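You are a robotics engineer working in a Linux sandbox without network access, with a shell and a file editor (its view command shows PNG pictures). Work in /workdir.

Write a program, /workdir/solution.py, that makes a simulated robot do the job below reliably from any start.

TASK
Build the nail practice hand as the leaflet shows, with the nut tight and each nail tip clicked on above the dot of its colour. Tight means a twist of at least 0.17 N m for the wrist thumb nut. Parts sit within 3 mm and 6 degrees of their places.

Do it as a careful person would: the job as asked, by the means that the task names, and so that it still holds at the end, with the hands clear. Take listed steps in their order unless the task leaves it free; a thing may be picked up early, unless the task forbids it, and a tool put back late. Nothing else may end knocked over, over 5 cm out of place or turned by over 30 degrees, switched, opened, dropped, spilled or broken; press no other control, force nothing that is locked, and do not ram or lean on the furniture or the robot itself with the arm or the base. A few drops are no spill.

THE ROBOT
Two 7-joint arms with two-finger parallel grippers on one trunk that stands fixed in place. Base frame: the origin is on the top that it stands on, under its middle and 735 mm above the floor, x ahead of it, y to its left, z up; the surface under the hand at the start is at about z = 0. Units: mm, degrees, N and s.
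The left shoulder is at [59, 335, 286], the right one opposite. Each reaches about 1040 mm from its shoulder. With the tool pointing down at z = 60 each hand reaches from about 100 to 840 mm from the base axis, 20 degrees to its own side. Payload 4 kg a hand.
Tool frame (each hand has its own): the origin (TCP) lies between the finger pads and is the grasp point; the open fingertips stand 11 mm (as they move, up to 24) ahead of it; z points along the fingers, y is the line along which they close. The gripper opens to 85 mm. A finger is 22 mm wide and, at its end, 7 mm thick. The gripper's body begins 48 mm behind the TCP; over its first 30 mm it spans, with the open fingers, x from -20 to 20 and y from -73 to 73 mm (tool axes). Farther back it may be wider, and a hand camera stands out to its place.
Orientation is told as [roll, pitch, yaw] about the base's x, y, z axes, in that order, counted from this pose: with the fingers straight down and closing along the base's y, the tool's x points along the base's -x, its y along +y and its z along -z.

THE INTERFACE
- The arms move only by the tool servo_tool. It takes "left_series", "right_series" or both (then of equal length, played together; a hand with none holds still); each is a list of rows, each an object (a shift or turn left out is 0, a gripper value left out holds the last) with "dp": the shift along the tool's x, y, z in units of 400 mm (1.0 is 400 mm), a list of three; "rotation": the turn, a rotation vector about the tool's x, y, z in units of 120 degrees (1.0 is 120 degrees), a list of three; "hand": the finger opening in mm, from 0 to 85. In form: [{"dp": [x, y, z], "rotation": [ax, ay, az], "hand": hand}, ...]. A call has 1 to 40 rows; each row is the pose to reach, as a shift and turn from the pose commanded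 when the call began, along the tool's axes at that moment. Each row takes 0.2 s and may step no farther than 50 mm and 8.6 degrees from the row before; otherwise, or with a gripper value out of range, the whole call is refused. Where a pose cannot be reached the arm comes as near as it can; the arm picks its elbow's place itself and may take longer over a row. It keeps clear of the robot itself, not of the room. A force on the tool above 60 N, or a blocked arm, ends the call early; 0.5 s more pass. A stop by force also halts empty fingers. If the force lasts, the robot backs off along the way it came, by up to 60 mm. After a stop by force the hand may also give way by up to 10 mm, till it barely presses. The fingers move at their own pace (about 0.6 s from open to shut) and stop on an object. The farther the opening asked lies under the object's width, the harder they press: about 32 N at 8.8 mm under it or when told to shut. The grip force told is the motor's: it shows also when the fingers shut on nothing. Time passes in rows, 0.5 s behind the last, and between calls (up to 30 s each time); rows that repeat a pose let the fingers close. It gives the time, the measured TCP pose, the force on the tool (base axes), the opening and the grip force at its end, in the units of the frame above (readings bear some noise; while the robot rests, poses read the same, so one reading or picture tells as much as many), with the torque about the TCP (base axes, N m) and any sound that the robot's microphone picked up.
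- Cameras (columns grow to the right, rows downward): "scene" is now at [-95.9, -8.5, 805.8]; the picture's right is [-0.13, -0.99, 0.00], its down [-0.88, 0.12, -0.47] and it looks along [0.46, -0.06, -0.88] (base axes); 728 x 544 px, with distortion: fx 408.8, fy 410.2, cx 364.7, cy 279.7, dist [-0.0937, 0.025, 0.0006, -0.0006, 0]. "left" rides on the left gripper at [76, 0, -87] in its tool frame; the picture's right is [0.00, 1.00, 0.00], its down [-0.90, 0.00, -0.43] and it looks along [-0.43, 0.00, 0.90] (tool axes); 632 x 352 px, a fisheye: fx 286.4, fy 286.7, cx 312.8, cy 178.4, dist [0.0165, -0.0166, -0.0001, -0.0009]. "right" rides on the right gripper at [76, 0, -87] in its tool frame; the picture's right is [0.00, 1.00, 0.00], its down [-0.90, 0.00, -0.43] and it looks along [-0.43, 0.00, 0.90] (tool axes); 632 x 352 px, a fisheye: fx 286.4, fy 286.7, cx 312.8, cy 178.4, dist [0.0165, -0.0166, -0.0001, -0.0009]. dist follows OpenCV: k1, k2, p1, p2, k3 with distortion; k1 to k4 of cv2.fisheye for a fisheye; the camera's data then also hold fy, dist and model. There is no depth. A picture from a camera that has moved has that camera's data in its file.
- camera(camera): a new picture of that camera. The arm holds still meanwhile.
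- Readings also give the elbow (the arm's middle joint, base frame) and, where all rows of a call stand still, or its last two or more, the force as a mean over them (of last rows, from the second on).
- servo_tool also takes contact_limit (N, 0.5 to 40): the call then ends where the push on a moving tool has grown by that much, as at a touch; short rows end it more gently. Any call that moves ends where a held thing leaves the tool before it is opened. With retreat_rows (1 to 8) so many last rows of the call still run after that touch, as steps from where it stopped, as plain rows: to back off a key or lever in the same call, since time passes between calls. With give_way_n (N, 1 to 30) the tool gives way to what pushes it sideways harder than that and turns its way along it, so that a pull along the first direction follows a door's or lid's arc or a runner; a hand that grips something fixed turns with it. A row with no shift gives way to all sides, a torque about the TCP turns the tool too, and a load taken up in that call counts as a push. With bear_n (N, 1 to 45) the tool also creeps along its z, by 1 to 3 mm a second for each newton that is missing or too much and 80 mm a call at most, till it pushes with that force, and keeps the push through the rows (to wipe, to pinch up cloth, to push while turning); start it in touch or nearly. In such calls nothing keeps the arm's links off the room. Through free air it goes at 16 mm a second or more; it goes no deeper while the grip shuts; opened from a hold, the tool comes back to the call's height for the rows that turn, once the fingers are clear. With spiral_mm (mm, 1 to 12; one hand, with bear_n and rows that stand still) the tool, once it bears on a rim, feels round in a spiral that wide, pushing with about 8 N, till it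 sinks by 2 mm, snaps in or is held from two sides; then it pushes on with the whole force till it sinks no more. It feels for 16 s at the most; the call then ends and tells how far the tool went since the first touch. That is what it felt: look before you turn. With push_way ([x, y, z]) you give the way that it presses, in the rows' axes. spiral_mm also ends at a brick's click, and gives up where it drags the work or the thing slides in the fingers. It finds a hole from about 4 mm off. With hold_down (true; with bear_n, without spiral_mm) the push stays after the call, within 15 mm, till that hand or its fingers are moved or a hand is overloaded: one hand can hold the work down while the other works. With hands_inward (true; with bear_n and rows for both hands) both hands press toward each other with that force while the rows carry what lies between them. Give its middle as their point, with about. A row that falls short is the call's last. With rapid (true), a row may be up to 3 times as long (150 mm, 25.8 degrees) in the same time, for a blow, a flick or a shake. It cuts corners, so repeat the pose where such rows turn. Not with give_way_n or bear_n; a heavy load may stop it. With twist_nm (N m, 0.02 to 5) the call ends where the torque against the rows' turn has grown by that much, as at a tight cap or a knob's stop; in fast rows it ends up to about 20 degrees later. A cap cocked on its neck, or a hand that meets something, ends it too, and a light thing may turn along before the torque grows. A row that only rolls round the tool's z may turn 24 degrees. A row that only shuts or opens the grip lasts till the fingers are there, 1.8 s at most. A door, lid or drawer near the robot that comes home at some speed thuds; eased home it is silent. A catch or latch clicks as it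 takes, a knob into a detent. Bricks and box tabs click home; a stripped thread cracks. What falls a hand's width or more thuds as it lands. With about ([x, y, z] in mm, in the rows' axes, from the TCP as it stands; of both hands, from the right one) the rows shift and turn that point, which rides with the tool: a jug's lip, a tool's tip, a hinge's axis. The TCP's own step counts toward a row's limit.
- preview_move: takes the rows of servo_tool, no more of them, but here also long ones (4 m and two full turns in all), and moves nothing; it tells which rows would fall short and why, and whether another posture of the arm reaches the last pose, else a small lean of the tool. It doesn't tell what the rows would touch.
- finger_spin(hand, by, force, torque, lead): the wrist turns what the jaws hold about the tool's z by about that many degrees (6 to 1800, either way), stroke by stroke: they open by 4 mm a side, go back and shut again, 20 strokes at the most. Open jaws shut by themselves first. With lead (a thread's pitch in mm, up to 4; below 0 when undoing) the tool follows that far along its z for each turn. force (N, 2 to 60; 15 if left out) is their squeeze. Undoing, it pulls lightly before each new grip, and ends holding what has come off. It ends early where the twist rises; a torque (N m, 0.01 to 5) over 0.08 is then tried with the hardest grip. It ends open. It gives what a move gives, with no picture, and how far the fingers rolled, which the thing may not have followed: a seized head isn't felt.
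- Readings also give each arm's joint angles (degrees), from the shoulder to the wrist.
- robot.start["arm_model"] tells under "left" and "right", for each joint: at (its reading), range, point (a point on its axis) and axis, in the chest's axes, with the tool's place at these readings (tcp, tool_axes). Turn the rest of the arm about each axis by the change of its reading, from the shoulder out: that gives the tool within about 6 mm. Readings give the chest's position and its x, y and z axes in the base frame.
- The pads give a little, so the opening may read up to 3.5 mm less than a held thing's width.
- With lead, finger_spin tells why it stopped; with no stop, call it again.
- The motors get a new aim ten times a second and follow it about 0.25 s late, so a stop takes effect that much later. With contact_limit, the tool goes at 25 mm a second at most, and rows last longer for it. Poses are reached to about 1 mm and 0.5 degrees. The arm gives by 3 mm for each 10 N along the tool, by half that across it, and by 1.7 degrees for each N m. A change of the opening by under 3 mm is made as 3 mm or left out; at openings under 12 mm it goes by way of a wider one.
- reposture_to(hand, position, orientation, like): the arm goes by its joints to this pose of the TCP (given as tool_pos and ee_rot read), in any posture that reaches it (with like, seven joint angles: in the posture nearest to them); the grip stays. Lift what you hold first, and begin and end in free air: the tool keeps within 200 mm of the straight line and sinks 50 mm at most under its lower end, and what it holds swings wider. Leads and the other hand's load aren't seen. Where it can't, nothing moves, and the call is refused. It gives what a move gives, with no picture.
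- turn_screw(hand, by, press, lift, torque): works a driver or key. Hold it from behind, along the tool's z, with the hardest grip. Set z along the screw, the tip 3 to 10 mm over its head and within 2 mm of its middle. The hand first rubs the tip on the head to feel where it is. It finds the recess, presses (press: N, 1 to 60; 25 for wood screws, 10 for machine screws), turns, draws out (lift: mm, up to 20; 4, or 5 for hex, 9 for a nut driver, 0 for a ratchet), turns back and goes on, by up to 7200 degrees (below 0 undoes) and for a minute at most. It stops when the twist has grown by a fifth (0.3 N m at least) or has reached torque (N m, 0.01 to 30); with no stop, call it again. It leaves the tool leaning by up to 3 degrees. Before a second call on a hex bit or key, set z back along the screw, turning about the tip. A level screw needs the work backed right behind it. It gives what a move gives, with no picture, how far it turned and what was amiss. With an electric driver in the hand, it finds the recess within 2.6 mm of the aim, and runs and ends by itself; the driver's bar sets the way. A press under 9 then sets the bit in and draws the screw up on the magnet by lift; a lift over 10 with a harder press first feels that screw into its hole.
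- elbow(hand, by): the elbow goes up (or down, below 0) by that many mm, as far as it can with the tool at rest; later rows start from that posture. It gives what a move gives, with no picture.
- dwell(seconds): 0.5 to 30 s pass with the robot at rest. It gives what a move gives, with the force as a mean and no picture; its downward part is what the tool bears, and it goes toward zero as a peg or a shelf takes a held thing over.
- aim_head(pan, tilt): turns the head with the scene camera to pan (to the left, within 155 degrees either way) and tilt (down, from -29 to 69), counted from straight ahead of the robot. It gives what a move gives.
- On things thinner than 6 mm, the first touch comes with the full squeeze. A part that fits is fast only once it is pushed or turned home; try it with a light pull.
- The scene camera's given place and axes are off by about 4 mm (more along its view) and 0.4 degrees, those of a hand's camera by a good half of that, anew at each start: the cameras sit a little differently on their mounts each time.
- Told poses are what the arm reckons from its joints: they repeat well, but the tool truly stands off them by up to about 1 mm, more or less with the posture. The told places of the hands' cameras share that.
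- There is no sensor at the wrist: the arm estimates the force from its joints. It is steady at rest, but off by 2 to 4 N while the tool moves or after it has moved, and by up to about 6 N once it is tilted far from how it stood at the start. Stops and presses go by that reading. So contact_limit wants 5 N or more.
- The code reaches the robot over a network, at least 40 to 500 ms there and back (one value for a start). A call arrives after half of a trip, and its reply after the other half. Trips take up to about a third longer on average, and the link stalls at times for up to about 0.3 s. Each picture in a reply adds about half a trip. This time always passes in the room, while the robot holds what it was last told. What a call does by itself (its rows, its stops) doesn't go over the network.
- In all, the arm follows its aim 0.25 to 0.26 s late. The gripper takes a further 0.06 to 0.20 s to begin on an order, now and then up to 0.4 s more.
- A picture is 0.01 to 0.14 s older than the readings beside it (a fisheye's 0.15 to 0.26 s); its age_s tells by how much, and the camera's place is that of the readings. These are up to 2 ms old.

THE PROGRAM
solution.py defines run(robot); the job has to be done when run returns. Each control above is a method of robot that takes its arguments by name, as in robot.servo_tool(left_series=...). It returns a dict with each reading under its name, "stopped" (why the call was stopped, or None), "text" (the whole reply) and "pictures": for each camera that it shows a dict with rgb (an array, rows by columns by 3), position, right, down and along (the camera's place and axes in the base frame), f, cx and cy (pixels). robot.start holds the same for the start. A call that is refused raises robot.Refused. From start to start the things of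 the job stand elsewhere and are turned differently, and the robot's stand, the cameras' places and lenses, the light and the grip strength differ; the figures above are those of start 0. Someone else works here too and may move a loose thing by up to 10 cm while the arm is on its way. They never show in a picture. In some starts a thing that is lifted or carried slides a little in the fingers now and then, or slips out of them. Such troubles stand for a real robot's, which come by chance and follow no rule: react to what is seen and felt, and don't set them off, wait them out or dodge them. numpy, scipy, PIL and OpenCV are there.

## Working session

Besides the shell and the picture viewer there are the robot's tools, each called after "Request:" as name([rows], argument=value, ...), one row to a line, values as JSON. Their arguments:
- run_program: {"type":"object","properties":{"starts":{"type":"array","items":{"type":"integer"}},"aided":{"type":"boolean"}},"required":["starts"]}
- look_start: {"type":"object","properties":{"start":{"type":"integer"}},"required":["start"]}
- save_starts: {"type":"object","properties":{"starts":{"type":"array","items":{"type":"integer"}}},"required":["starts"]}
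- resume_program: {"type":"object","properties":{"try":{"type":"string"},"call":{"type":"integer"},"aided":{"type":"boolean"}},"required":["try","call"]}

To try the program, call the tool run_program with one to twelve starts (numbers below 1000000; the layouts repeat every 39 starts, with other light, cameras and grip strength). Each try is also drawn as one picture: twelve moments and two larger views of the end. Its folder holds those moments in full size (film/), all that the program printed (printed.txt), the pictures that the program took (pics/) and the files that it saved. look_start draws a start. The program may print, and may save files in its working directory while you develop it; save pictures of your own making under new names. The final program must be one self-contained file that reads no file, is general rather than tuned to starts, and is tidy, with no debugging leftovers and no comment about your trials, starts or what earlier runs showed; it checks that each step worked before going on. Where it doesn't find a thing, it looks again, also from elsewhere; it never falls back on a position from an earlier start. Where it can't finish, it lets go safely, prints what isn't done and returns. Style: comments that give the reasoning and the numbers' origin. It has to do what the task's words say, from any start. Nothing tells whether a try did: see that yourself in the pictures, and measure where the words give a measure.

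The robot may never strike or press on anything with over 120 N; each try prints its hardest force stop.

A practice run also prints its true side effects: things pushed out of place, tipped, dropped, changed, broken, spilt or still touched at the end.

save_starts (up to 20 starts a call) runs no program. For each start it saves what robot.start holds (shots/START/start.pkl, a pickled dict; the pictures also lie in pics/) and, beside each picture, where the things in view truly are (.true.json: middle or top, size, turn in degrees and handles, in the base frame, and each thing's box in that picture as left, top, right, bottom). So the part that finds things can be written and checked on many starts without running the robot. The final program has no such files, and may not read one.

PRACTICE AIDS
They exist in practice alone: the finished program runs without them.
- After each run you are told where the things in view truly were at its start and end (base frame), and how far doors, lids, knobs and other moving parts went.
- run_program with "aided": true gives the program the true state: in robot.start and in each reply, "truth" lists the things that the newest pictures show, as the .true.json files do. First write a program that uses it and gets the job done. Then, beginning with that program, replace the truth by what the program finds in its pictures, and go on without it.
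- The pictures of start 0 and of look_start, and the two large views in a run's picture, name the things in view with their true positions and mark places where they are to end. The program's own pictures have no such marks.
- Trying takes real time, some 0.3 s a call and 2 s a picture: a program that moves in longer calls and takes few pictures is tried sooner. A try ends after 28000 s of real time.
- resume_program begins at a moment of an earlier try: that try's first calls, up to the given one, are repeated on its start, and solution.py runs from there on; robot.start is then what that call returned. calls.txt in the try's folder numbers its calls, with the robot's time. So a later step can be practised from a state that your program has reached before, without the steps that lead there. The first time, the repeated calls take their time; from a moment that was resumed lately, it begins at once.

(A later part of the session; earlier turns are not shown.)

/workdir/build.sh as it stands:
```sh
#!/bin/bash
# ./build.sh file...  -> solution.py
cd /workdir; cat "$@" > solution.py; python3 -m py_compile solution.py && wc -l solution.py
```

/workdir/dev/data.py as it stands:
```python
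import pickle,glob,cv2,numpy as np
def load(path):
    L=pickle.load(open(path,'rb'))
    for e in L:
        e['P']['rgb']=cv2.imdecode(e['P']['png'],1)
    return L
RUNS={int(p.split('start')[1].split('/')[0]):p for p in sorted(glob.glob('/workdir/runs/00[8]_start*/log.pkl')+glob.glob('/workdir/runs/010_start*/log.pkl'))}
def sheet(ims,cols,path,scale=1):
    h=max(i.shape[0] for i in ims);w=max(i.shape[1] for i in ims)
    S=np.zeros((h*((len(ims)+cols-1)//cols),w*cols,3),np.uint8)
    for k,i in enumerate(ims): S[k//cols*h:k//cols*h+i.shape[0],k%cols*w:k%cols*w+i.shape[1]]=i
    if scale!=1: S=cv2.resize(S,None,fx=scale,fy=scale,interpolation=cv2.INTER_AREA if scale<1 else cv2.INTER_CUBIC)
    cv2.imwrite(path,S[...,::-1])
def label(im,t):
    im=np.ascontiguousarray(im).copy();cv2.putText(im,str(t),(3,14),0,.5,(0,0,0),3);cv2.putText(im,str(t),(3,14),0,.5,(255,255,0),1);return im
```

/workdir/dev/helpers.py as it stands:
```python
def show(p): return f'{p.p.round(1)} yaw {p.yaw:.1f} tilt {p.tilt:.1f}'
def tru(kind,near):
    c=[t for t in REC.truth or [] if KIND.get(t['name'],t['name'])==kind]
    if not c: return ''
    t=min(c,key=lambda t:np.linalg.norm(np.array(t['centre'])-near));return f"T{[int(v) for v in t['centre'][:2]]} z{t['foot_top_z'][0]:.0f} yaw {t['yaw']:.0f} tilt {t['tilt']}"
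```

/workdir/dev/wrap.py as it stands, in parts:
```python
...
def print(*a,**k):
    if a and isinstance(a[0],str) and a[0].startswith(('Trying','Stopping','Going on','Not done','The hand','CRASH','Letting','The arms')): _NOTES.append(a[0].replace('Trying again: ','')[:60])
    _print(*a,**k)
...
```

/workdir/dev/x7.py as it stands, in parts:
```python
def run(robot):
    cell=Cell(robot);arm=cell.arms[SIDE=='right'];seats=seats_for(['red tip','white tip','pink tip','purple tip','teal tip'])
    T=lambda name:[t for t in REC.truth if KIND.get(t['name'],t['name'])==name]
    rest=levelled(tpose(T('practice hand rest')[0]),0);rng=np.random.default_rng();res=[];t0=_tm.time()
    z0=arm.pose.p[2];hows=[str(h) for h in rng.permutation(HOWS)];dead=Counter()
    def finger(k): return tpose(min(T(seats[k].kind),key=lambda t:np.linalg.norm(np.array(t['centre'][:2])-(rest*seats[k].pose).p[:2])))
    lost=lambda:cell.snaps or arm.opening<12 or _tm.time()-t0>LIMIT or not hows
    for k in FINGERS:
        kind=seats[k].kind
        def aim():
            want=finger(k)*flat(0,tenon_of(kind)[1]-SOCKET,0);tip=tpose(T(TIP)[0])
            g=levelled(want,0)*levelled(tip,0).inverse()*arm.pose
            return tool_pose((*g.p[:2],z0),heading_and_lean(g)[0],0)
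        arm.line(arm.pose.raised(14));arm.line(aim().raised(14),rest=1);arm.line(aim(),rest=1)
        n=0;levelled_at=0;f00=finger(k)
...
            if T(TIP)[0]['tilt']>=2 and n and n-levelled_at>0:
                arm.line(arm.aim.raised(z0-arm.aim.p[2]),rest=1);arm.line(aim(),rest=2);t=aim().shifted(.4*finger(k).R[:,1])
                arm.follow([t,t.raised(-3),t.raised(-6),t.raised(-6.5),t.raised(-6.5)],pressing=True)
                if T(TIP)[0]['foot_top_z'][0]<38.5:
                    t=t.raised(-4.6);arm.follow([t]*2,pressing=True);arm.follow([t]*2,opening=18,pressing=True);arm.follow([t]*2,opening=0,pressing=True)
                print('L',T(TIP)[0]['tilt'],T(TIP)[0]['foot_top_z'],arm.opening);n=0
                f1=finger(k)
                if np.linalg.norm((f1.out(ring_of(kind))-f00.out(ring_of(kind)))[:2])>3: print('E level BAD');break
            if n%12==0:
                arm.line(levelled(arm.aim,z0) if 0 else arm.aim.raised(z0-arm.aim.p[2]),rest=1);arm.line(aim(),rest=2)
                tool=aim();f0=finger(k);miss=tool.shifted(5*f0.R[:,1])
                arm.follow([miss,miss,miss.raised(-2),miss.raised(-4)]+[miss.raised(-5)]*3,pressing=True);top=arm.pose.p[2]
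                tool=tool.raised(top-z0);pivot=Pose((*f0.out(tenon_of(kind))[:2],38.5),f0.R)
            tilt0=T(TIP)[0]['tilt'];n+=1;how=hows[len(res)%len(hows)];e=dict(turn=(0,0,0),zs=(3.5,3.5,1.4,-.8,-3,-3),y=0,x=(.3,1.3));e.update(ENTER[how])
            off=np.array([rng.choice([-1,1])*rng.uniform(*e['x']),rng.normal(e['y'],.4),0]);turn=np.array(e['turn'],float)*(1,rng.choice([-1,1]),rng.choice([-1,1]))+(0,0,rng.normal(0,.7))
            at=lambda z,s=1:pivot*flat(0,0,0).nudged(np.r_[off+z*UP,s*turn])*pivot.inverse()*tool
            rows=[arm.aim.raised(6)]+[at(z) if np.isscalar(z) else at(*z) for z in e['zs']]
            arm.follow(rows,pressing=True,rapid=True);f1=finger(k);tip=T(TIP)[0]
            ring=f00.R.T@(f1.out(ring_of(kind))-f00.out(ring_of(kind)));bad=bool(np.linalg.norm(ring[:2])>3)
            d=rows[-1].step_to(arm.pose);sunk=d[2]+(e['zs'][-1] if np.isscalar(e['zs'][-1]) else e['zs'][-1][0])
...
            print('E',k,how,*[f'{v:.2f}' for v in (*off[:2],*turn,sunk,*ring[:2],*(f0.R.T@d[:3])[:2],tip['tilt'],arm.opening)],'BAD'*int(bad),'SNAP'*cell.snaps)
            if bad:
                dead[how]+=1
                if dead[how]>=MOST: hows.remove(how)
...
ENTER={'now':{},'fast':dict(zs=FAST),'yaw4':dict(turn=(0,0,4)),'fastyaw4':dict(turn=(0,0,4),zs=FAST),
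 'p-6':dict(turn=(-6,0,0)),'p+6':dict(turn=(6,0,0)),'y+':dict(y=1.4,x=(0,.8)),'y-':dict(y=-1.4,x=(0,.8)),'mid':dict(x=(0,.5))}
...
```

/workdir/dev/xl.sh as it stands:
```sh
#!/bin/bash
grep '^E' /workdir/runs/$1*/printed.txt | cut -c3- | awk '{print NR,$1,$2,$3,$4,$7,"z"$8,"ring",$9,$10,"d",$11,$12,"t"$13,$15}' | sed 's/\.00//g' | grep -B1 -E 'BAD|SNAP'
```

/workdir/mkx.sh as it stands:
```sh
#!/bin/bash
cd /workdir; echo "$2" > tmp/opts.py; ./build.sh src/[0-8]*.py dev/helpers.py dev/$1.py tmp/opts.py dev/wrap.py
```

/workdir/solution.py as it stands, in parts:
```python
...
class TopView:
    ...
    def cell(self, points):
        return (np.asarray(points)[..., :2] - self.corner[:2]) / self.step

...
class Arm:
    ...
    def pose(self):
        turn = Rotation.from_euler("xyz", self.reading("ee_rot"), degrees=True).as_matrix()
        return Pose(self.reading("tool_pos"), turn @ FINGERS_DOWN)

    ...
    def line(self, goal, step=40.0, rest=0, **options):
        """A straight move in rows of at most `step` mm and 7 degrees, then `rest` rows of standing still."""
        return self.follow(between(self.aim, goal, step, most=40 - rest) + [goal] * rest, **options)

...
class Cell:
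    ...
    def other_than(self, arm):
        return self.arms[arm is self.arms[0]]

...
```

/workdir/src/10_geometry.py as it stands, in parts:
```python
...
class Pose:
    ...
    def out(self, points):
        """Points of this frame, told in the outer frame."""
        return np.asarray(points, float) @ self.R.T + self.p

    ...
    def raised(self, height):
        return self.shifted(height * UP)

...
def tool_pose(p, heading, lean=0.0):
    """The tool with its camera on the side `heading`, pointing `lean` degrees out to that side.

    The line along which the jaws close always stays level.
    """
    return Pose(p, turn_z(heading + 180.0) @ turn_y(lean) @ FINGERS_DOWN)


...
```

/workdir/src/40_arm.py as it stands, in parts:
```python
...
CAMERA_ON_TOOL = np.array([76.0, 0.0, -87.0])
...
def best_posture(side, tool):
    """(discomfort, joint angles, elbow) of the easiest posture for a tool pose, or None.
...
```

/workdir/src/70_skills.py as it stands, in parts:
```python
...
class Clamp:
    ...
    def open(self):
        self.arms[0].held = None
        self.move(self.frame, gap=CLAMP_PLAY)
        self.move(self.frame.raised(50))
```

Request:
resume_program(try="031_start5", call=476, aided=true)

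```text
start 5: the program ran to its end; ended at 1185 s after 40 calls; force stops 0; side effects: nh tip1 is still touched; picture: runs/047_start5/film.png
truly, at the start (base frame, mm): practice hand rest middle [292.0, 207.0, 31.0], turned -84.0 degrees; palm piece middle [422.0, 454.0, 16.0], turned -86.0 degrees; practice thumb middle [394.0, -144.0, 12.0], turned -89.0 degrees; practice finger middle [393.0, 21.0, 12.0], turned 93.0 degrees; practice long finger middle [409.0, -95.0, 12.0], turned -89.0 degrees; practice finger middle [403.0, -193.0, 12.0], turned -89.0 degrees; practice little finger middle [395.0, -46.0, 12.0], turned -89.0 degrees; hand back piece middle [367.0, 599.0, 10.0], turned 75.0 degrees; red nail tip middle [175.0, -241.0, 4.0], turned 41.0 degrees; white nail tip middle [273.0, -186.0, 8.0], turned 13.0 degrees; pink nail tip middle [312.0, -7.0, 8.0], turned -144.0 degrees; purple nail tip middle [306.0, -96.0, 8.0], turned -89.0 degrees; teal nail tip middle [315.0, -164.0, 8.0], turned 172.0 degrees; wrist thumb nut middle [247.0, 557.0, 7.0], turned 157.0 degrees; finger parts tray middle [376.0, -95.0, 5.0], turned -89.0 degrees; practice hand leaflet middle [647.0, 175.0, 133.0], turned -91.0 degrees
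truly, at the end (base frame, mm): practice hand rest middle [292.0, 207.0, 31.0], turned -84.0 degrees; palm piece middle [337.0, 223.0, 26.0], turned -85.0 degrees; practice thumb middle [329.0, 161.0, 34.0], turned -27.0 degrees; practice finger middle [255.0, 238.0, 34.0], turned -92.0 degrees; practice long finger middle [247.0, 205.0, 34.0], turned -78.0 degrees; practice finger middle [263.0, 176.0, 34.0], turned -61.0 degrees; practice little finger middle [269.0, 267.0, 34.0], turned -108.0 degrees; hand back piece middle [337.0, 223.0, 44.0], turned -83.0 degrees; red nail tip middle [316.0, 137.0, 41.0], turned -28.0 degrees; white nail tip middle [241.0, 276.0, 41.0], turned -109.0 degrees; pink nail tip middle [312.0, -7.0, 8.0], turned -144.0 degrees; purple nail tip middle [306.0, -96.0, 8.0], turned -89.0 degrees; teal nail tip middle [315.0, -164.0, 8.0], turned 172.0 degrees; wrist thumb nut middle [370.0, 231.0, 57.0], turned 71.0 degrees; palm parts tray middle [386.0, 518.0, 5.0], turned -86.0 degrees; finger parts tray middle [376.0, -95.0, 5.0], turned -89.0 degrees
                                                                                                                                                                                                                                                                                                                                                                                                                                                                                                                                                                                                                                                                                                                                                                                                                                                                                                                                                                                                                                                                                                                                                                                                                                                                                                                                             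                                                                                                                                                                                                                                                                                                                                                                                                                                                                                                                                                                                                                                                                                                                                                                                                                                                                                                                                                                                                                                                                                                                                                                                        .
{'fasty+': (25, 25, 1)}SNAP
calls 41 real 157 cpu 1 t 1185.2
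```

```bash
cd /workdir; dev/xl.sh 047; grep '^E' runs/047*/printed.txt | awk '{printf "%d%s",$14,($16=="BAD"?"!":"")} END{print ""}'; grep -c '^L' runs/047*/printed.txt
```

```text
7 2 fasty+ -0.47 0.76 -0.20 z-1.80 ring 0 0 d 0.04 0.08 t1 
8 2 fasty+ 0.63 1.42 -0.32 z-1.90 ring -5.82 1.27 d -0.41 -0.01 t1 BAD
--
24 1 fasty+ -1.10 1.04 0.44 z-1.80 ring -0.85 0.94 d 0.37 -0.34 t1 
25 1 fasty+ -0.54 0.87 -0.49 z-2.70 ring -0.42 1.26 d 0.36 -0.52 t1 SNAP
00111111!11111111111111111
0
```

```bash
cd /workdir; sed -i "s/^FAST=.*/FAST=(3.5,14,14,-1.8,-1.8)/" dev/x7.py; ./mkx.sh x7 'SIDE="right";TIP="white tip";FINGERS=(4,2,5,1);LIMIT=500;CAP=3000;MOST=4;HOWS=["nowy+"]'; sed -i 's/        while not lost():/        while not lost() and sum(r[3]==k for r in res)<globals().get("EACH",999):/; s/res.append((how,sunk<-.9 and tilt0<2,bad))/res.append((how,sunk<-.9 and tilt0<2,bad,k))/' dev/x7.py; ./mkx.sh x7 'SIDE="right";TIP="white tip";FINGERS=(4,2,5,1);LIMIT=800;CAP=3000;MOST=4;EACH=40;HOWS=["nowy+"]'
```

```text
2814 solution.py
2814 solution.py
```

Request:
resume_program(try="031_start5", call=476, aided=true)

```text
start 5: the program ran to its end; ended at 1223 s after 61 calls; force stops 0; side effects: nh tip1 is still touched; picture: runs/048_start5/film.png
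truly, at the start (base frame, mm): practice hand rest middle [292.0, 207.0, 31.0], turned -84.0 degrees; palm piece middle [422.0, 454.0, 16.0], turned -86.0 degrees; practice thumb middle [394.0, -144.0, 12.0], turned -89.0 degrees; practice finger middle [393.0, 21.0, 12.0], turned 93.0 degrees; practice long finger middle [409.0, -95.0, 12.0], turned -89.0 degrees; practice finger middle [403.0, -193.0, 12.0], turned -89.0 degrees; practice little finger middle [395.0, -46.0, 12.0], turned -89.0 degrees; hand back piece middle [367.0, 599.0, 10.0], turned 75.0 degrees; red nail tip middle [175.0, -241.0, 4.0], turned 41.0 degrees; white nail tip middle [273.0, -186.0, 8.0], turned 13.0 degrees; pink nail tip middle [312.0, -7.0, 8.0], turned -144.0 degrees; purple nail tip middle [306.0, -96.0, 8.0], turned -89.0 degrees; teal nail tip middle [315.0, -164.0, 8.0], turned 172.0 degrees; wrist thumb nut middle [247.0, 557.0, 7.0], turned 157.0 degrees; finger parts tray middle [376.0, -95.0, 5.0], turned -89.0 degrees; practice hand leaflet middle [647.0, 175.0, 133.0], turned -91.0 degrees
truly, at the end (base frame, mm): practice hand rest middle [291.0, 207.0, 31.0], turned -84.0 degrees; palm piece middle [337.0, 223.0, 26.0], turned -85.0 degrees; practice thumb middle [329.0, 161.0, 34.0], turned -27.0 degrees; practice finger middle [252.0, 241.0, 37.0], turned -92.0 degrees; practice long finger middle [247.0, 204.0, 34.0], turned -78.0 degrees; practice finger middle [266.0, 175.0, 34.0], turned -68.0 degrees; practice little finger middle [268.0, 267.0, 34.0], turned -110.0 degrees; hand back piece middle [337.0, 222.0, 45.0], turned -83.0 degrees; red nail tip middle [316.0, 137.0, 41.0], turned -28.0 degrees; white nail tip middle [232.0, 161.0, 41.0],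 turned -63.0 degrees; pink nail tip middle [312.0, -7.0, 8.0], turned -144.0 degrees; purple nail tip middle [306.0, -96.0, 8.0], turned -89.0 degrees; teal nail tip middle [315.0, -164.0, 8.0], turned 172.0 degrees; wrist thumb nut middle [369.0, 231.0, 57.0], turned 72.0 degrees; finger parts tray middle [376.0, -95.0, 5.0], turned -89.0 degrees; palm parts tray middle [386.0, 518.0, 5.0], turned -86.0 degrees
truly, parts that move: card reader enter key slides from 0 (shut) to 2 (open) mm: -0 at the start, -0 to -0 on the way, -0 at the end
                                                                                                                                                                                                                                                                                                                                                                                                                                                                                                                                                                                                                                                                                                                                                                                                                                                                                                                                                                                                                                                                                                                                                                                                                                                                                                                                                                                                                                                                                                                                                                                                                                                                                                                                                                                                                                                                                                                        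                                                                                                                                                                                                                                                                                                                                                                                                                                                                                                                                                                                                              .
{'nowy+': (28, 16, 2)}SNAP
calls 62 real 242 cpu 2 t 1222.7
```

```bash
cd /workdir; dev/xl.sh 048; grep '^E' runs/048*/printed.txt | awk '{if($2!=k){k=$2;printf " [%s]",k};printf "%d%s",$14,($16=="BAD"?"!":"")} END{print ""}'; grep -c '^L' runs/048*/printed.txt
```

```text
9 4 nowy+ -0.11 1.11 -2.35 z-0.50 ring 0 0 d -0.25 0.12 t1 
10 4 nowy+ 0.15 -0.10 0.28 z-1.80 ring -3.83 -2.12 d -1.39 -1.98 t4 BAD
--
27 2 nowy+ -0 1.14 -0.50 z-1.70 ring 0 0 d 0.16 -0.27 t1 
28 2 nowy+ -1.08 0.98 -1.02 z-2.50 ring 5.62 1.10 d 0.43 -0.15 t1 BAD
 [4]0011141114! [2]400000000000111111!
2
```

```bash
cd /workdir; python3 - <<'EOF'
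s=open('dev/x7.py').read()
s=s.replace("rows=[arm.aim.raised(6)]+[at(z)","rows=([arm.aim.raised(6)] if e.get('lift',1) else [at(3.5),at(3.5),at(1)]*(n==1))+[at(z)")
s=s.replace("if n%12==0:","if n%AGAIN==0:").replace("n+=1;how=","n=n%AGAIN+1;how=")
s+="""AGAIN=12
ENTER.update({'edge':dict(x=(0,.9),y=.2,zs=(3,1,-.8,-.8,-.8,1,3,1,-.8,-.8,-.8)),'bottom':dict(x=(0,.3),y=.2,lift=0,zs=(-.7,-.7,-3,-3,-.7,-.7,-.7,-3,-3))})
"""
open('dev/x7.py','w').write(s)
EOF
./mkx.sh x7 'SIDE="right";TIP="white tip";FINGERS=(2,4,5,1);LIMIT=300;CAP=3000;MOST=3;EACH=20;HOWS=["edge"]'
```

```text
2816 solution.py
```

Request:
resume_program(try="031_start5", call=476, aided=true)

```text
start 5: the program ran to its end; ended at 1233 s after 49 calls; force stops 0; side effects: nh tip1 is still touched; picture: runs/049_start5/film.png
truly, at the start (base frame, mm): practice hand rest middle [292.0, 207.0, 31.0], turned -84.0 degrees; palm piece middle [422.0, 454.0, 16.0], turned -86.0 degrees; practice thumb middle [394.0, -144.0, 12.0], turned -89.0 degrees; practice finger middle [393.0, 21.0, 12.0], turned 93.0 degrees; practice long finger middle [409.0, -95.0, 12.0], turned -89.0 degrees; practice finger middle [403.0, -193.0, 12.0], turned -89.0 degrees; practice little finger middle [395.0, -46.0, 12.0], turned -89.0 degrees; hand back piece middle [367.0, 599.0, 10.0], turned 75.0 degrees; red nail tip middle [175.0, -241.0, 4.0], turned 41.0 degrees; white nail tip middle [273.0, -186.0, 8.0], turned 13.0 degrees; pink nail tip middle [312.0, -7.0, 8.0], turned -144.0 degrees; purple nail tip middle [306.0, -96.0, 8.0], turned -89.0 degrees; teal nail tip middle [315.0, -164.0, 8.0], turned 172.0 degrees; wrist thumb nut middle [247.0, 557.0, 7.0], turned 157.0 degrees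; finger parts tray middle [376.0, -95.0, 5.0], turned -89.0 degrees; practice hand leaflet middle [647.0, 175.0, 133.0], turned -91.0 degrees
truly, at the end (base frame, mm): practice hand rest middle [292.0, 207.0, 31.0], turned -84.0 degrees; palm piece middle [338.0, 223.0, 26.0], turned -85.0 degrees; practice thumb middle [329.0, 161.0, 34.0], turned -27.0 degrees; practice finger middle [257.0, 240.0, 35.0], turned -89.0 degrees; practice long finger middle [248.0, 205.0, 34.0], turned -79.0 degrees; practice finger middle [264.0, 176.0, 34.0], turned -62.0 degrees; practice little finger middle [269.0, 268.0, 34.0], turned -109.0 degrees; hand back piece middle [338.0, 223.0, 44.0], turned -83.0 degrees; red nail tip middle [316.0, 137.0, 41.0], turned -28.0 degrees; white nail tip middle [205.0, 197.0, 43.0], turned -79.0 degrees; pink nail tip middle [312.0, -7.0, 8.0], turned -144.0 degrees; purple nail tip middle [306.0, -96.0, 8.0], turned -89.0 degrees; teal nail tip middle [315.0, -164.0, 8.0], turned 172.0 degrees; wrist thumb nut middle [370.0, 231.0, 57.0], turned 71.0 degrees; finger parts tray middle [376.0, -95.0, 5.0], turned -89.0 degrees; palm parts tray middle [386.0, 518.0, 5.0], turned -86.0 degrees
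                                                                                                                                                                                                                                                                                                                                                                                                                                                                                                                                                                                                                                                                                                                                                                                                                                                                                                                                                                                                                                                                                                                                                                                                                                                                                                                                                                                                                                                                                                                                                                                                                                                                                                                                                                                                                                                                                                                                                                                                                                                                                                                                                                                                                                                                                                                                                                                                                                                                                                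                                            .
{'edge': (28, 6, 1)}
calls 50 real 300 cpu 1 t 1232.4
```

```bash
cd /workdir; dev/xl.sh 049; grep '^E' runs/049*/printed.txt | awk '{if($2!=k){k=$2;printf " [%s]",k};printf "%s%s ",$9,($16=="BAD"?"!":"")} END{print ""}'; ./mkx.sh x7 'SIDE="right";TIP="white tip";FINGERS=(2,4,5,1);LIMIT=300;CAP=3000;MOST=3;EACH=24;HOWS=["bottom"]'
```

```text
24 4 edge -0.57 0.27 0.81 z-1 ring 0.63 -0.01 d 0.18 0.34 t0 
25 4 edge 0.59 0.43 -1.72 z-1 ring -3.94 0.88 d 0.09 0.32 t0 BAD
 [2]-1.30 -0.70 -0.80 -0.40 -0.30 -0.50 -0.40 -0.60 -0.70 -0.80 -0.80 -0.90 -0.80 -0.40 -0.80 -0.90 -0.50 -0.50 -0.20 -0.50  [4]-0.60 -1.20 -0.40 -1.00 -1.00!  [5]-1.10 -0.60 -0.80 
2816 solution.py
```

Request:
resume_program(try="031_start5", call=476, aided=true)

```text
start 5: the program ran to its end; ended at 1237 s after 55 calls; force stops 0; side effects: nh tip1 is still touched; picture: runs/050_start5/film.png
truly, at the start (base frame, mm): practice hand rest middle [292.0, 207.0, 31.0], turned -84.0 degrees; palm piece middle [422.0, 454.0, 16.0], turned -86.0 degrees; practice thumb middle [394.0, -144.0, 12.0], turned -89.0 degrees; practice finger middle [393.0, 21.0, 12.0], turned 93.0 degrees; practice long finger middle [409.0, -95.0, 12.0], turned -89.0 degrees; practice finger middle [403.0, -193.0, 12.0], turned -89.0 degrees; practice little finger middle [395.0, -46.0, 12.0], turned -89.0 degrees; hand back piece middle [367.0, 599.0, 10.0], turned 75.0 degrees; red nail tip middle [175.0, -241.0, 4.0], turned 41.0 degrees; white nail tip middle [273.0, -186.0, 8.0], turned 13.0 degrees; pink nail tip middle [312.0, -7.0, 8.0], turned -144.0 degrees; purple nail tip middle [306.0, -96.0, 8.0], turned -89.0 degrees; teal nail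 tip middle [315.0, -164.0, 8.0], turned 172.0 degrees; wrist thumb nut middle [247.0, 557.0, 7.0], turned 157.0 degrees; finger parts tray middle [376.0, -95.0, 5.0], turned -89.0 degrees; practice hand leaflet middle [647.0, 175.0, 133.0], turned -91.0 degrees
truly, at the end (base frame, mm): practice hand rest middle [292.0, 207.0, 31.0], turned -84.0 degrees; palm piece middle [337.0, 223.0, 26.0], turned -85.0 degrees; practice thumb middle [329.0, 161.0, 34.0], turned -27.0 degrees; practice finger middle [255.0, 237.0, 34.0], turned -92.0 degrees; practice long finger middle [248.0, 205.0, 34.0], turned -78.0 degrees; practice finger middle [264.0, 176.0, 34.0], turned -61.0 degrees; practice little finger middle [268.0, 268.0, 34.0], turned -110.0 degrees; hand back piece middle [337.0, 223.0, 44.0], turned -83.0 degrees; red nail tip middle [316.0, 137.0, 41.0], turned -28.0 degrees; white nail tip middle [219.0, 238.0, 42.0], turned -93.0 degrees; pink nail tip middle [312.0, -7.0, 8.0], turned -144.0 degrees; purple nail tip middle [306.0, -96.0, 8.0], turned -89.0 degrees; teal nail tip middle [315.0, -164.0, 8.0], turned 172.0 degrees; wrist thumb nut middle [370.0, 231.0, 57.0], turned 71.0 degrees; palm parts tray middle [386.0, 518.0, 5.0], turned -86.0 degrees; finger parts tray middle [376.0, -95.0, 5.0], turned -89.0 degrees
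                                                                                                                                                                                                                                                                                                                                                                                                                                                                                                                                                                                                                                                                                                                                                                                                                                                                                                                                                                                                                                                                                                                                                                                                                                                                                                                                                                                                                                                                                                                                                                                                                                                                                                                                                                                                                                                                                                                                                                                                                                                                                                                                                                                                                                                                                                                                                                                                                                                                                                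                                         .
{'bottom': (37, 37, 0)}
calls 56 real 310 cpu 1 t 1237.1
```

```bash
cd /workdir; dev/xl.sh 050; grep '^E' runs/050*/printed.txt | awk '{if($2!=k){k=$2;printf " [%s]",k};printf "%s%s ",$9,($16=="BAD"?"!":"")} END{print ""}'
```

```text
 [2]-1.80 -1.80 -1.80 -1.80 -1.80 -1.80 -1.80 -1.80 -1.80 -1.80 -1.70 -1.70 -1.70 -1.70 -1.70 -1.70 -1.70 -1.90 -1.80 -1.80 -1.80 -1.70 -1.80 -1.80  [4]-1.70 -1.60 -1.60 -1.60 -1.60 -1.50 -1.60 -1.60 -1.60 -1.60 -1.60 -1.60 -2.00 
```

```bash
cd /workdir; cat dev/x4.py | cut -c1-200 | sed -n 10,51p; grep -n "class Cell" -A60 src/50_cell.py | head -120
```

```text
        def aim(off,dyaw):
            f=finger(k);want=f*flat(off[0],tenon_of(kind)[1]-SOCKET+off[1],0,dyaw);tip=tpose(T(TIP)[0])
            g=levelled(want,0)*levelled(tip,0).inverse()*arm.pose
            return tool_pose((*g.p[:2],z0),heading_and_lean(g)[0],0)
        arm.line(arm.pose.raised(14));arm.line(aim((0,0),0).raised(14),rest=1)
        for trial in range(TRIALS):
            if _tm.time()-t0>LIMIT: break
            how=HOWS[len(res)%len(HOWS)];off=OFF(rng);dyaw=rng.normal(0,1.2)
            tool=aim(off,dyaw);f0=finger(k);F0=arm.force
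            rows=ENTER[how](tool,f0.R,rng)
            arm.follow(between(arm.aim,rows[0],10)+rows,pressing=True)
            f1=finger(k);F=arm.force-F0;sunk=z0-arm.pose.p[2];tz=T(TIP)[0]['foot_top_z'][0]
            arm.line(arm.pose.raised(z0-arm.pose.p[2]));f2=finger(k)
            ring=[f0.R.T@(f.out(ring_of(kind))-f0.out(ring_of(kind))) for f in (f1,f2)]
            bad=bool(max(np.linalg.norm(r[:2]) for r in ring)>3)
            res.append((how,tz,bad))
            print(k,trial,how,off,round(dyaw,1),'F',F,'sunk',round(sunk,1),tz,'ring',*ring,'BAD'*int(bad),'SNAP'*cell.snaps)
            if bad: broken.append(k)
            if bad or cell.snaps: break
        if cell.snaps or _tm.time()-t0>LIMIT: break
    _NOTES.append(str({h:(sum(r[0]==h for r in res),sum(r[0]==h and r[1]<38.5 for r in res),sum(r[0]==h and r[2] for r in res)) for h in HOWS}))
    if not REPAIR: return
    arm.line(arm.pose.raised(50));here=arm.pose;arm.line(here.shifted((0,-110,0)));arm.set_jaws(30);arm.line(here)
    for k in broken:
        kind=seats[k].kind;pinch=PINCHES[kind][0];hold=pinch.tool(90,0)
        f=finger(k);arm.set_jaws(pinch.width+6);arm.line((f*hold).raised(40),rest=1);print('down',k,lower(arm,f*hold));F0=arm.force
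        arm.follow([arm.aim]*3,opening=0,pressing=True);start=arm.aim
        goal=rest*seats[k].pose*f.inverse()*start
        way=start.step_to(goal)
        for share in (.25,.5,.75,1,1.25,1.5,1):
            arm.line(start.nudged(way*share),rest=1,pressing=True)
            r=levelled(tpose(T('practice hand rest')[0]),0)
            print('  ',share,'F',arm.force-F0,'Tz',arm.reading('ft_torque')[2],'finger',(r*seats[k].pose).step_to(finger(k))[[0,1,2,5]],'rest',rest.step_to(r)[[0,1,5]],arm.opening)
        arm.set_jaws(pinch.width+6);arm.line(arm.pose.raised(40));rest=r
        print('  end',(r*seats[k].pose).step_to(finger(k))[[0,1,2,5]])
def sweep(way):
    def rows(tool,R,rng):
        w=R@np.array(way)*(rng.choice([-1,1]) if way[0] else 1)
        return [tool.shifted(w)]+[tool.shifted(w).raised(-z) for z in (3,6,6)]+[tool.shifted(w*s).raised(-6) for s in np.linspace(1,0,10)]
    return rows
ENTER={'now':lambda tool,R,rng:[tool,tool]+[tool.raised(-z) for z in (1.75,3.5,5.25,7,7,7)],
       'xsweep':sweep((3.,0,0)),'ysweep':sweep((0,4.,0)),'-ysweep':sweep((0,-4.,0))}
6:class Cell:
7-    def __init__(self, robot):
8-        self.robot, self.readings = robot, robot.start
9-        self.arms = [Arm(self, side) for side in SIDES]
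10-        self.leaflet = self.rest = self.bounds = None
11-        self.trays, self.loose, self.stock_taken = [], [], False
12-        self.seats, self.built = [], []
13-        self.mirages = []  # sightings that a close look or the jaws have not borne out
14-        self.last_seen = {}  # where each kind of part went missing
15-        self.astray = set()  # kinds of which a part may have fallen: it can lie any way up, and on top of anything
16-        self.taken_from = None  # where the part in hand was lying
17-        self.snaps = 0
18-        self.upset = False  # something has gone wrong, so things may not be where they were
19-
20-    def call(self, name, **arguments):
21-        try:
22-            self.readings = getattr(self.robot, name)(**arguments)
23-        except self.robot.Refused as refusal:
24-            raise Trouble(f"{name} was refused: {refusal}") from None
25-        self.snaps += bool(re.search("heard:.*snap", self.readings["text"]))
26-        return self.readings
27-
28-    def forget(self, part, mirage=False):
29-        self.loose.remove(part)
30-        self.last_seen[part.kind] = part.pose.p
31-        self.mirages += [part] * mirage
32-
33-    def is_mirage(self, part):
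34-        """One wrong sighting may have been a true one that was moved since; two at one place are not."""
35-        return sum(each.kind == part.kind and not differ(each.pose, part.pose, 5, 180) for each in self.mirages) >= 2
36-
37-    def wanted(self):
38-        """How many parts of each kind are still to go on."""
39-        return Counter(KIT) - Counter(seat.kind for seat in self.built)
40-
41-    def other_than(self, arm):
42-        return self.arms[arm is self.arms[0]]
43-
44-    def things(self, but=None):
45-        """(pose, solids) of all that lies on the table."""
46-        things = [(tray.pose, SHAPES["rim"]) for tray in self.trays]
47-        things += [(part.pose, SHAPES[part.kind]) for part in self.loose if part is not but]
48-        things += [(self.rest * part.pose, SHAPES[part.kind]) for part in self.built if part is not but]
49-        return things if but == "rest" else things + [(self.rest, SHAPES["rest"])]
50-
51-    def ground(self, point):
52-        """The height of what lies under a point."""
53-        for back in (self.rest * seat.pose for seat in self.built if seat.kind == "back"):
54-            if covers(Part("back", back), point):
55-                return back.p[2] + BACK_TOP
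56-        if outside(self.rest, REST_SIZE, point) < 0:
57-            return REST_TOP
58-        return TRAY_FLOOR if any(outside(tray.pose, TRAY_SIZE, point) < 0 for tray in self.trays) else 0.0
59-
60-    def mark_bounds(self):
61-        """Furniture stands round the table. The room near the kit and the shoulders is known to be free."""
62-        slabs = [self.rest] + [tray.pose for tray in self.trays]
63-        corners = [pose.out(prism(oblong(0, 0, *TRAY_SIZE)[::5], 0, 0)) for pose in slabs]
64-        spots = [circle(*p, 220, 8) for p in np.vstack(corners + [part.pose.p for part in self.loose])]
65-        spots += [circle(*shoulder_of(side), 90, 8) for side in SIDES]
66-        self.bounds = ConvexHull(np.vstack(spots)[:, :2]).equations
```

```bash
cd /workdir; grep -n "def tool_pose" -A16 src/10_geometry.py; cd dev; python3 - <<'EOF'
from lib import *
L=pickle.load(open('/workdir/runs/050_start5/log.pkl','rb'));r=L[0][2]
print({k:v for k,v in r.items() if 'tool_pos' in k or 'ee_rot' in k or 'elbow' in k})
for h in range(-180,180,30):
    t=tool_pose((379,287,40),h,0);b=best_posture('left',t);print(h,t.out(CAMERA_ON_TOOL).round(),b and round(b[0],1))
EOF
```

```text
97:def tool_pose(p, heading, lean=0.0):
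98-    """The tool with its camera on the side `heading`, pointing `lean` degrees out to that side.
99-
100-    The line along which the jaws close always stays level.
101-    """
102-    return Pose(p, turn_z(heading + 180.0) @ turn_y(lean) @ FINGERS_DOWN)
103-
104-
105-def heading_and_lean(tool):
106-    return wrap(tool.yaw + 180.0), np.degrees(np.arctan2(tool.R[2, 0], -tool.R[2, 2]))
107-
108-
109-def box_distance(points, low, high):
110-    """Signed distance from an axis-parallel box, below zero inside."""
111-    d = np.maximum(np.asarray(low) - points, points - np.asarray(high))
112-    return np.linalg.norm(np.maximum(d, 0), axis=-1) + np.minimum(d.max(axis=-1), 0)
113-
{'left_tool_pos': [450.5, 554.5, 430.8], 'left_ee_rot': [0.0, -0.1, 120.0], 'left_elbow': [219.0, 352.0, 675.0], 'right_tool_pos': [233.3, 161.1, 67.3], 'right_ee_rot': [0.0, 0.0, -154.0], 'right_elbow': [136.0, -48.9, 590.0]}
-180 [303. 287. 127.] 0.2
-150 [313. 249. 127.] 0.2
-120 [341. 221. 127.] 0.2
-90 [379. 211. 127.] 0.2
-60 [417. 221. 127.] 0.2
-30 [445. 249. 127.] 0.2
0 [455. 287. 127.] 0.2
30 [445. 325. 127.] 0.2
60 [417. 353. 127.] 0.2
90 [379. 363. 127.] 0.2
120 [341. 353. 127.] 0.3
150 [313. 325. 127.] 1.3
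```

```bash
cd /workdir; python3 - <<'EOF'
s=open('dev/x7.py').read()
s=s.replace("    for k in FINGERS:\n","""    if globals().get('HOLD'):
        other=cell.other_than(arm);t=tool_pose((379,287,38),30,0)
        other.line(t.raised(200),opening=0);other.line(t.raised(10),rest=1);other.line(t.raised(-HOLD/3.3),step=3,rest=2,pressing=True);print('H',other.pose.p,other.force)
    for k in FINGERS:
""",1)
open('dev/x7.py','w').write(s)
EOF
./mkx.sh x7 'SIDE="right";TIP="white tip";FINGERS=(2,4,5,1);LIMIT=700;CAP=3000;MOST=2;EACH=40;HOLD=15;HOWS=["now"]'; sed -i 's/zs=(3.5,3.5,1.4,-.8,-3,-3)/zs=(3.5,3.5,1.4,-.8,-2.6,-2.6)/' solution.py dev/x7.py
```

```text
2819 solution.py
```

Request:
resume_program(try="031_start5", call=476, aided=true)

```text
start 5: the program ran to its end; ended at 1160 s after 24 calls; force stops 0; side effects: nh rest is still touched; nh tip1 is still touched; picture: runs/051_start5/film.png
truly, at the start (base frame, mm): practice hand rest middle [292.0, 207.0, 31.0], turned -84.0 degrees; palm piece middle [422.0, 454.0, 16.0], turned -86.0 degrees; practice thumb middle [394.0, -144.0, 12.0], turned -89.0 degrees; practice finger middle [393.0, 21.0, 12.0], turned 93.0 degrees; practice long finger middle [409.0, -95.0, 12.0], turned -89.0 degrees; practice finger middle [403.0, -193.0, 12.0], turned -89.0 degrees; practice little finger middle [395.0, -46.0, 12.0], turned -89.0 degrees; hand back piece middle [367.0, 599.0, 10.0], turned 75.0 degrees; red nail tip middle [175.0, -241.0, 4.0], turned 41.0 degrees; white nail tip middle [273.0, -186.0, 8.0], turned 13.0 degrees; pink nail tip middle [312.0, -7.0, 8.0], turned -144.0 degrees; purple nail tip middle [306.0, -96.0, 8.0], turned -89.0 degrees; teal nail tip middle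 [315.0, -164.0, 8.0], turned 172.0 degrees; wrist thumb nut middle [247.0, 557.0, 7.0], turned 157.0 degrees; finger parts tray middle [376.0, -95.0, 5.0], turned -89.0 degrees; practice hand leaflet middle [647.0, 175.0, 133.0], turned -91.0 degrees
truly, at the end (base frame, mm): practice hand rest middle [292.0, 207.0, 31.0], turned -84.0 degrees; palm piece middle [337.0, 223.0, 26.0], turned -85.0 degrees; practice thumb middle [329.0, 161.0, 34.0], turned -27.0 degrees; practice finger middle [256.0, 236.0, 35.0], turned -97.0 degrees; practice long finger middle [248.0, 205.0, 34.0], turned -78.0 degrees; practice finger middle [267.0, 174.0, 35.0], turned -69.0 degrees; practice little finger middle [269.0, 268.0, 34.0], turned -110.0 degrees; hand back piece middle [337.0, 223.0, 44.0], turned -83.0 degrees; red nail tip middle [316.0, 137.0, 40.0], turned -28.0 degrees; white nail tip middle [220.0, 240.0, 41.0], turned -92.0 degrees; pink nail tip middle [312.0, -7.0, 8.0], turned -144.0 degrees; purple nail tip middle [306.0, -96.0, 8.0], turned -89.0 degrees; teal nail tip middle [315.0, -164.0, 8.0], turned 172.0 degrees; wrist thumb nut middle [370.0, 231.0, 57.0], turned 71.0 degrees; palm parts tray middle [386.0, 518.0, 5.0], turned -86.0 degrees; practice hand leaflet middle [647.0, 175.0, 133.0], turned -91.0 degrees
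                                                                                                                                                                                                                                                                                                                                                                                                                                                                                                                                                                                                                                                                                                                                                                                                                                                                                                                                                                                                                                                                                                                                                                                                                                                                                                                                                                                                                                                                                                                                                                                                                                                                                                                                                                                                                                                                                                                                                                                                                                                                                                                                                                                                                                                                                                                                                                                                                                                                                                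                                          .
{'now': (9, 8, 2)}SNAP
calls 25 real 187 cpu 1 t 1160.0
```

```bash
cd /workdir; dev/xl.sh 051; grep '^H' runs/051*/printed.txt; grep '^E' runs/051*/printed.txt | awk '{if($2!=k){k=$2;printf " [%s]",k};printf "%d%s",$14,($16=="BAD"?"!":"")} END{print ""}'
```

```text
6 2 now 0.94 -0.44 0.22 z-1.80 ring -0.63 -0.01 d -0.36 0.86 t0 
7 2 now -0.47 0.01 0.48 z-1.60 ring 5.62 1.10 d -1 0.82 t1 BAD
8 4 now 1.23 0.54 0.20 z-1.90 ring 1 0.03 d -0.24 -0.37 t1 
9 4 now -0.81 -0.37 0.02 z-2.20 ring 5.13 0.93 d -0.31 0.66 t1 BAD
H [378.8 287.5  37.8] [-2.2  1.5 10.3]
 [2]0000001! [4]11!
```

```bash
cd /workdir; python3 - <<'EOF'
s=open('dev/x7.py').read()
s=s.replace("off=np.array([rng.choice([-1,1])*rng.uniform(*e['x']),","side=(-1)**len(res) if len(hows)%2 else rng.choice([-1,1]);off=np.array([side*rng.uniform(*e['x']),")
s=s.replace("turn=np.array(e['turn'],float)*(1,rng.choice([-1,1]),rng.choice([-1,1]))","turn=np.array(e['turn'],float)*(1,side,rng.choice([-1,1]))")
s+="""ENTER.update({'p+3':dict(turn=(3,0,0),x=(.4,1.1)),'p-3':dict(turn=(-3,0,0),x=(.4,1.1)),'r+3':dict(turn=(0,3,0),x=(.4,1.1)),'r-3':dict(turn=(0,-3,0),x=(.4,1.1))})
"""
s=s.replace("zs=(3.5,3.5,1.4,-.8,-2.6,-2.6)","zs=(3.5,3.5,1.4,-.8,-2.3,-2.3)")
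open('dev/x7.py','w').write(s)
EOF
./mkx.sh x7 'SIDE="right";TIP="white tip";FINGERS=(2,4,5,1);LIMIT=900;CAP=3000;MOST=1;EACH=80;HOWS=["p+3","p-3","r+3","r-3"]'
```

```text
2820 solution.py
```

Request:
resume_program(try="031_start5", call=476, aided=true)

```text
start 5: the program ran to its end; ended at 1559 s after 293 calls; force stops 0; side effects: nh tip1 is still touched; nh finger3 is still touched; picture: runs/052_start5/film.png
truly, at the start (base frame, mm): practice hand rest middle [292.0, 207.0, 31.0], turned -84.0 degrees; palm piece middle [422.0, 454.0, 16.0], turned -86.0 degrees; practice thumb middle [394.0, -144.0, 12.0], turned -89.0 degrees; practice finger middle [393.0, 21.0, 12.0], turned 93.0 degrees; practice long finger middle [409.0, -95.0, 12.0], turned -89.0 degrees; practice finger middle [403.0, -193.0, 12.0], turned -89.0 degrees; practice little finger middle [395.0, -46.0, 12.0], turned -89.0 degrees; hand back piece middle [367.0, 599.0, 10.0], turned 75.0 degrees; red nail tip middle [175.0, -241.0, 4.0], turned 41.0 degrees; white nail tip middle [273.0, -186.0, 8.0], turned 13.0 degrees; pink nail tip middle [312.0, -7.0, 8.0], turned -144.0 degrees; purple nail tip middle [306.0, -96.0, 8.0], turned -89.0 degrees; teal nail tip middle [315.0, -164.0, 8.0], turned 172.0 degrees; wrist thumb nut middle [247.0, 557.0, 7.0], turned 157.0 degrees; finger parts tray middle [376.0, -95.0, 5.0], turned -89.0 degrees; practice hand leaflet middle [647.0, 175.0, 133.0], turned -91.0 degrees
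truly, at the end (base frame, mm): practice hand rest middle [292.0, 207.0, 31.0], turned -84.0 degrees; palm piece middle [338.0, 223.0, 26.0], turned -85.0 degrees; practice thumb middle [329.0, 161.0, 34.0], turned -28.0 degrees; practice finger middle [255.0, 238.0, 34.0], turned -92.0 degrees; practice long finger middle [248.0, 204.0, 34.0], turned -76.0 degrees; practice finger middle [263.0, 176.0, 34.0], turned -63.0 degrees; practice little finger middle [269.0, 268.0, 34.0], turned -109.0 degrees; hand back piece middle [338.0, 223.0, 44.0], turned -83.0 degrees; red nail tip middle [316.0, 137.0, 41.0], turned -29.0 degrees; white nail tip middle [231.0, 160.0, 43.0], turned -60.0 degrees; pink nail tip middle [312.0, -7.0, 8.0], turned -144.0 degrees; purple nail tip middle [306.0, -96.0, 8.0], turned -89.0 degrees; teal nail tip middle [315.0, -164.0, 8.0], turned 172.0 degrees; wrist thumb nut middle [370.0, 231.0, 57.0], turned 71.0 degrees; finger parts tray middle [376.0, -95.0, 5.0], turned -89.0 degrees; palm parts tray middle [386.0, 518.0, 5.0], turned -86.0 degrees
                                                                                                                                                                                                                                                                                                                                                                                                                                                                                                                                                                                                                                                                                                                                                                                                                                                                                                                                                                                                                                                                                                                                                                                                                                                                                                                                              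                                                                                                                                                                                                                                                                                                                                                                                                                                                                                                                                                                                                                                                                                                                                                                                                                                                                                                                                                                                                                                                                                                                                         .
{'p+3': (8, 6, 0), 'p-3': (8, 6, 0), 'r+3': (8, 6, 0), 'r-3': (8, 6, 0)}
calls 294 real 916 cpu 2 t 1558.8
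```

```bash
cd /workdir; dev/xl.sh 052; grep '^E' runs/052*/printed.txt | awk '{if($2!=k){k=$2;printf " [%s]",k};printf "%d%s",$14,($16=="BAD"?"!":"")} END{print ""}'
```

```text
 [2]33333333333333333233333333233324
```

```bash
cd /workdir; python3 - <<'EOF'
s=open('dev/x7.py').read()
s=s.replace("            if T(TIP)[0]['tilt']>=2 and n and n-levelled_at>0:\n","            if n==AGAIN: arm.line(arm.aim.raised(z0-arm.aim.p[2]),rest=1);arm.line(aim(),rest=2);print('T',T(TIP)[0]['tilt'])\n            if n==AGAIN and T(TIP)[0]['tilt']>=2:\n")
s=s.replace("sunk<-.9 and tilt0<2","sunk<-.6")
open('dev/x7.py','w').write(s)
EOF
./mkx.sh x7 'SIDE="right";TIP="white tip";FINGERS=(2,4,5,1);LIMIT=1100;CAP=3000;MOST=1;EACH=120;HOWS=["p+3","p-3","r+3","r-3"]'
```

```text
2821 solution.py
```

Request:
resume_program(try="031_start5", call=476, aided=true)

```text
start 5: the program ran to its end; ended at 1163 s after 31 calls; force stops 0; side effects: nh tip1 is still touched; nh finger4 is still touched; picture: runs/053_start5/film.png
truly, at the start (base frame, mm): practice hand rest middle [292.0, 207.0, 31.0], turned -84.0 degrees; palm piece middle [422.0, 454.0, 16.0], turned -86.0 degrees; practice thumb middle [394.0, -144.0, 12.0], turned -89.0 degrees; practice finger middle [393.0, 21.0, 12.0], turned 93.0 degrees; practice long finger middle [409.0, -95.0, 12.0], turned -89.0 degrees; practice finger middle [403.0, -193.0, 12.0], turned -89.0 degrees; practice little finger middle [395.0, -46.0, 12.0], turned -89.0 degrees; hand back piece middle [367.0, 599.0, 10.0], turned 75.0 degrees; red nail tip middle [175.0, -241.0, 4.0], turned 41.0 degrees; white nail tip middle [273.0, -186.0, 8.0], turned 13.0 degrees; pink nail tip middle [312.0, -7.0, 8.0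], turned -144.0 degrees; purple nail tip middle [306.0, -96.0, 8.0], turned -89.0 degrees; teal nail tip middle [315.0, -164.0, 8.0], turned 172.0 degrees; wrist thumb nut middle [247.0, 557.0, 7.0], turned 157.0 degrees; finger parts tray middle [376.0, -95.0, 5.0], turned -89.0 degrees; practice hand leaflet middle [647.0, 175.0, 133.0], turned -91.0 degrees
truly, at the end (base frame, mm): practice hand rest middle [292.0, 207.0, 31.0], turned -84.0 degrees; palm piece middle [338.0, 223.0, 26.0], turned -85.0 degrees; practice thumb middle [329.0, 161.0, 34.0], turned -27.0 degrees; practice finger middle [252.0, 236.0, 35.0], turned -98.0 degrees; practice long finger middle [248.0, 205.0, 34.0], turned -79.0 degrees; practice finger middle [263.0, 177.0, 34.0], turned -63.0 degrees; practice little finger middle [267.0, 270.0, 34.0], turned -103.0 degrees; hand back piece middle [338.0, 223.0, 44.0], turned -83.0 degrees; red nail tip middle [316.0, 137.0, 41.0], turned -28.0 degrees; white nail tip middle [239.0, 277.0, 42.0], turned -109.0 degrees; pink nail tip middle [312.0, -7.0, 8.0], turned -144.0 degrees; purple nail tip middle [306.0, -96.0, 8.0], turned -89.0 degrees; teal nail tip middle [315.0, -164.0, 8.0], turned 172.0 degrees; wrist thumb nut middle [370.0, 231.0, 57.0], turned 71.0 degrees; palm parts tray middle [386.0, 518.0, 5.0], turned -86.0 degrees; finger parts tray middle [376.0, -95.0, 5.0], turned -89.0 degrees
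                                                                                                                                                                                                                                                                                                                                                                                                                                                                                                                                                                                                                                                                                                                                                                                                                                                                                                                                                                                                                                                                                                                                                                                                                                                                                                                                                                                                                                                                                                                                                                                                                                                                                                                                                                                                                                                                                                                                                                                                                                                                                                                                                                                                                                                                                                                                                                                                                                                                                        .
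{'p+3': (1, 1, 1), 'p-3': (3, 3, 1), 'r+3': (2, 2, 1), 'r-3': (1, 1, 1)}
calls 32 real 102 cpu 1 t 1163.1
```

```bash
cd /workdir; dev/xl.sh 053; grep -E '^(E|T|L)' runs/053*/printed.txt | awk '{if($1!="E"){printf "%s%d ",$1,$2} else {if($2!=k){k=$2;printf " [%s]",k};printf "%s",($16=="BAD"?"!":"")}} END{print ""}'
```

```text
1 2 r+3 -0.64 0.39 0.35 z-1.55 ring -0.25 0.46 d -0.57 -0.12 t3 
2 2 r-3 0.90 0.12 -1.22 z-1.85 ring -4.30 0.85 d -0.26 0.75 t3 BAD
3 4 p-3 0.68 0.02 0.42 z-1.53 ring 0.63 -0.01 d -0.27 -0.21 t3 
4 4 r+3 -0.54 0.16 0.78 z-0.65 ring 5.90 -3.13 d -0.84 -2.01 t5 BAD
5 5 p+3 -0.61 0.38 -0.66 z-0.90 ring 4.09 2.49 d -0.03 0.37 t3 BAD
6 1 p-3 -0.83 0 0.77 z-1.64 ring 0 0 d -0.50 -0.63 t4 
7 1 p-3 0.85 -0.01 1.40 z-1.54 ring -5.11 -1.84 d 0.12 -1.38 t2 BAD
 [2]! [4]! [5]! [1]!
```

```bash
cd /workdir/dev; python3 - <<'EOF'
from lib import *
for run in ('043','044','045','046','047','048','049','051','052','053'):
    L=pickle.load(open(glob.glob(f'/workdir/runs/{run}*/log.pkl')[0],'rb'));out=[]
    for n,kw,r in L[1:]:
        s=kw.get('right_series')
        if not s: continue
        z=r['right_tool_pos'][2]
        if any('hand' in x for x in s): out.append('g' if s[0]['hand']==0 else '')
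        elif len(s)==7 and abs(s[0]['dp'][2])<1e-3 and abs(s[-1]['dp'][2]*400-5)<.1: out.append(f'T{z:.1f}')
    print(run,' '.join(o for o in out if o)[:330])
EOF
```

```text
043 T64.3 T64.3 T64.0
044 T64.3 T62.9 T62.5 T62.1 T62.9 T62.5 T62.4
045 T64.3 T64.4 T63.1 T62.5 T62.5 T62.5 T62.4 T62.5
046 T64.3 g T64.4 g g g T63.4 g g T64.6 g T63.7 T63.5 T62.8 g g T63.8 g T64.1 T63.5
047 T64.3 T64.1 T63.9
048 g g
049 T64.1 T64.0 T64.0
051 T63.9 T63.8
052 g T64.0 g T65.1 g g T64.0 g T64.6 g T64.7 g g g g g T64.0 g T64.6 g T64.6 g T64.5 g T64.4 g T64.5 g g g T64.3 g T64.4 g T64.0 g T65.0 g T65.2 T65.1 T65.1 T64.2 T64.9 T64.0 T64.3 T64.2
053 T64.3 T63.9 T62.8
```

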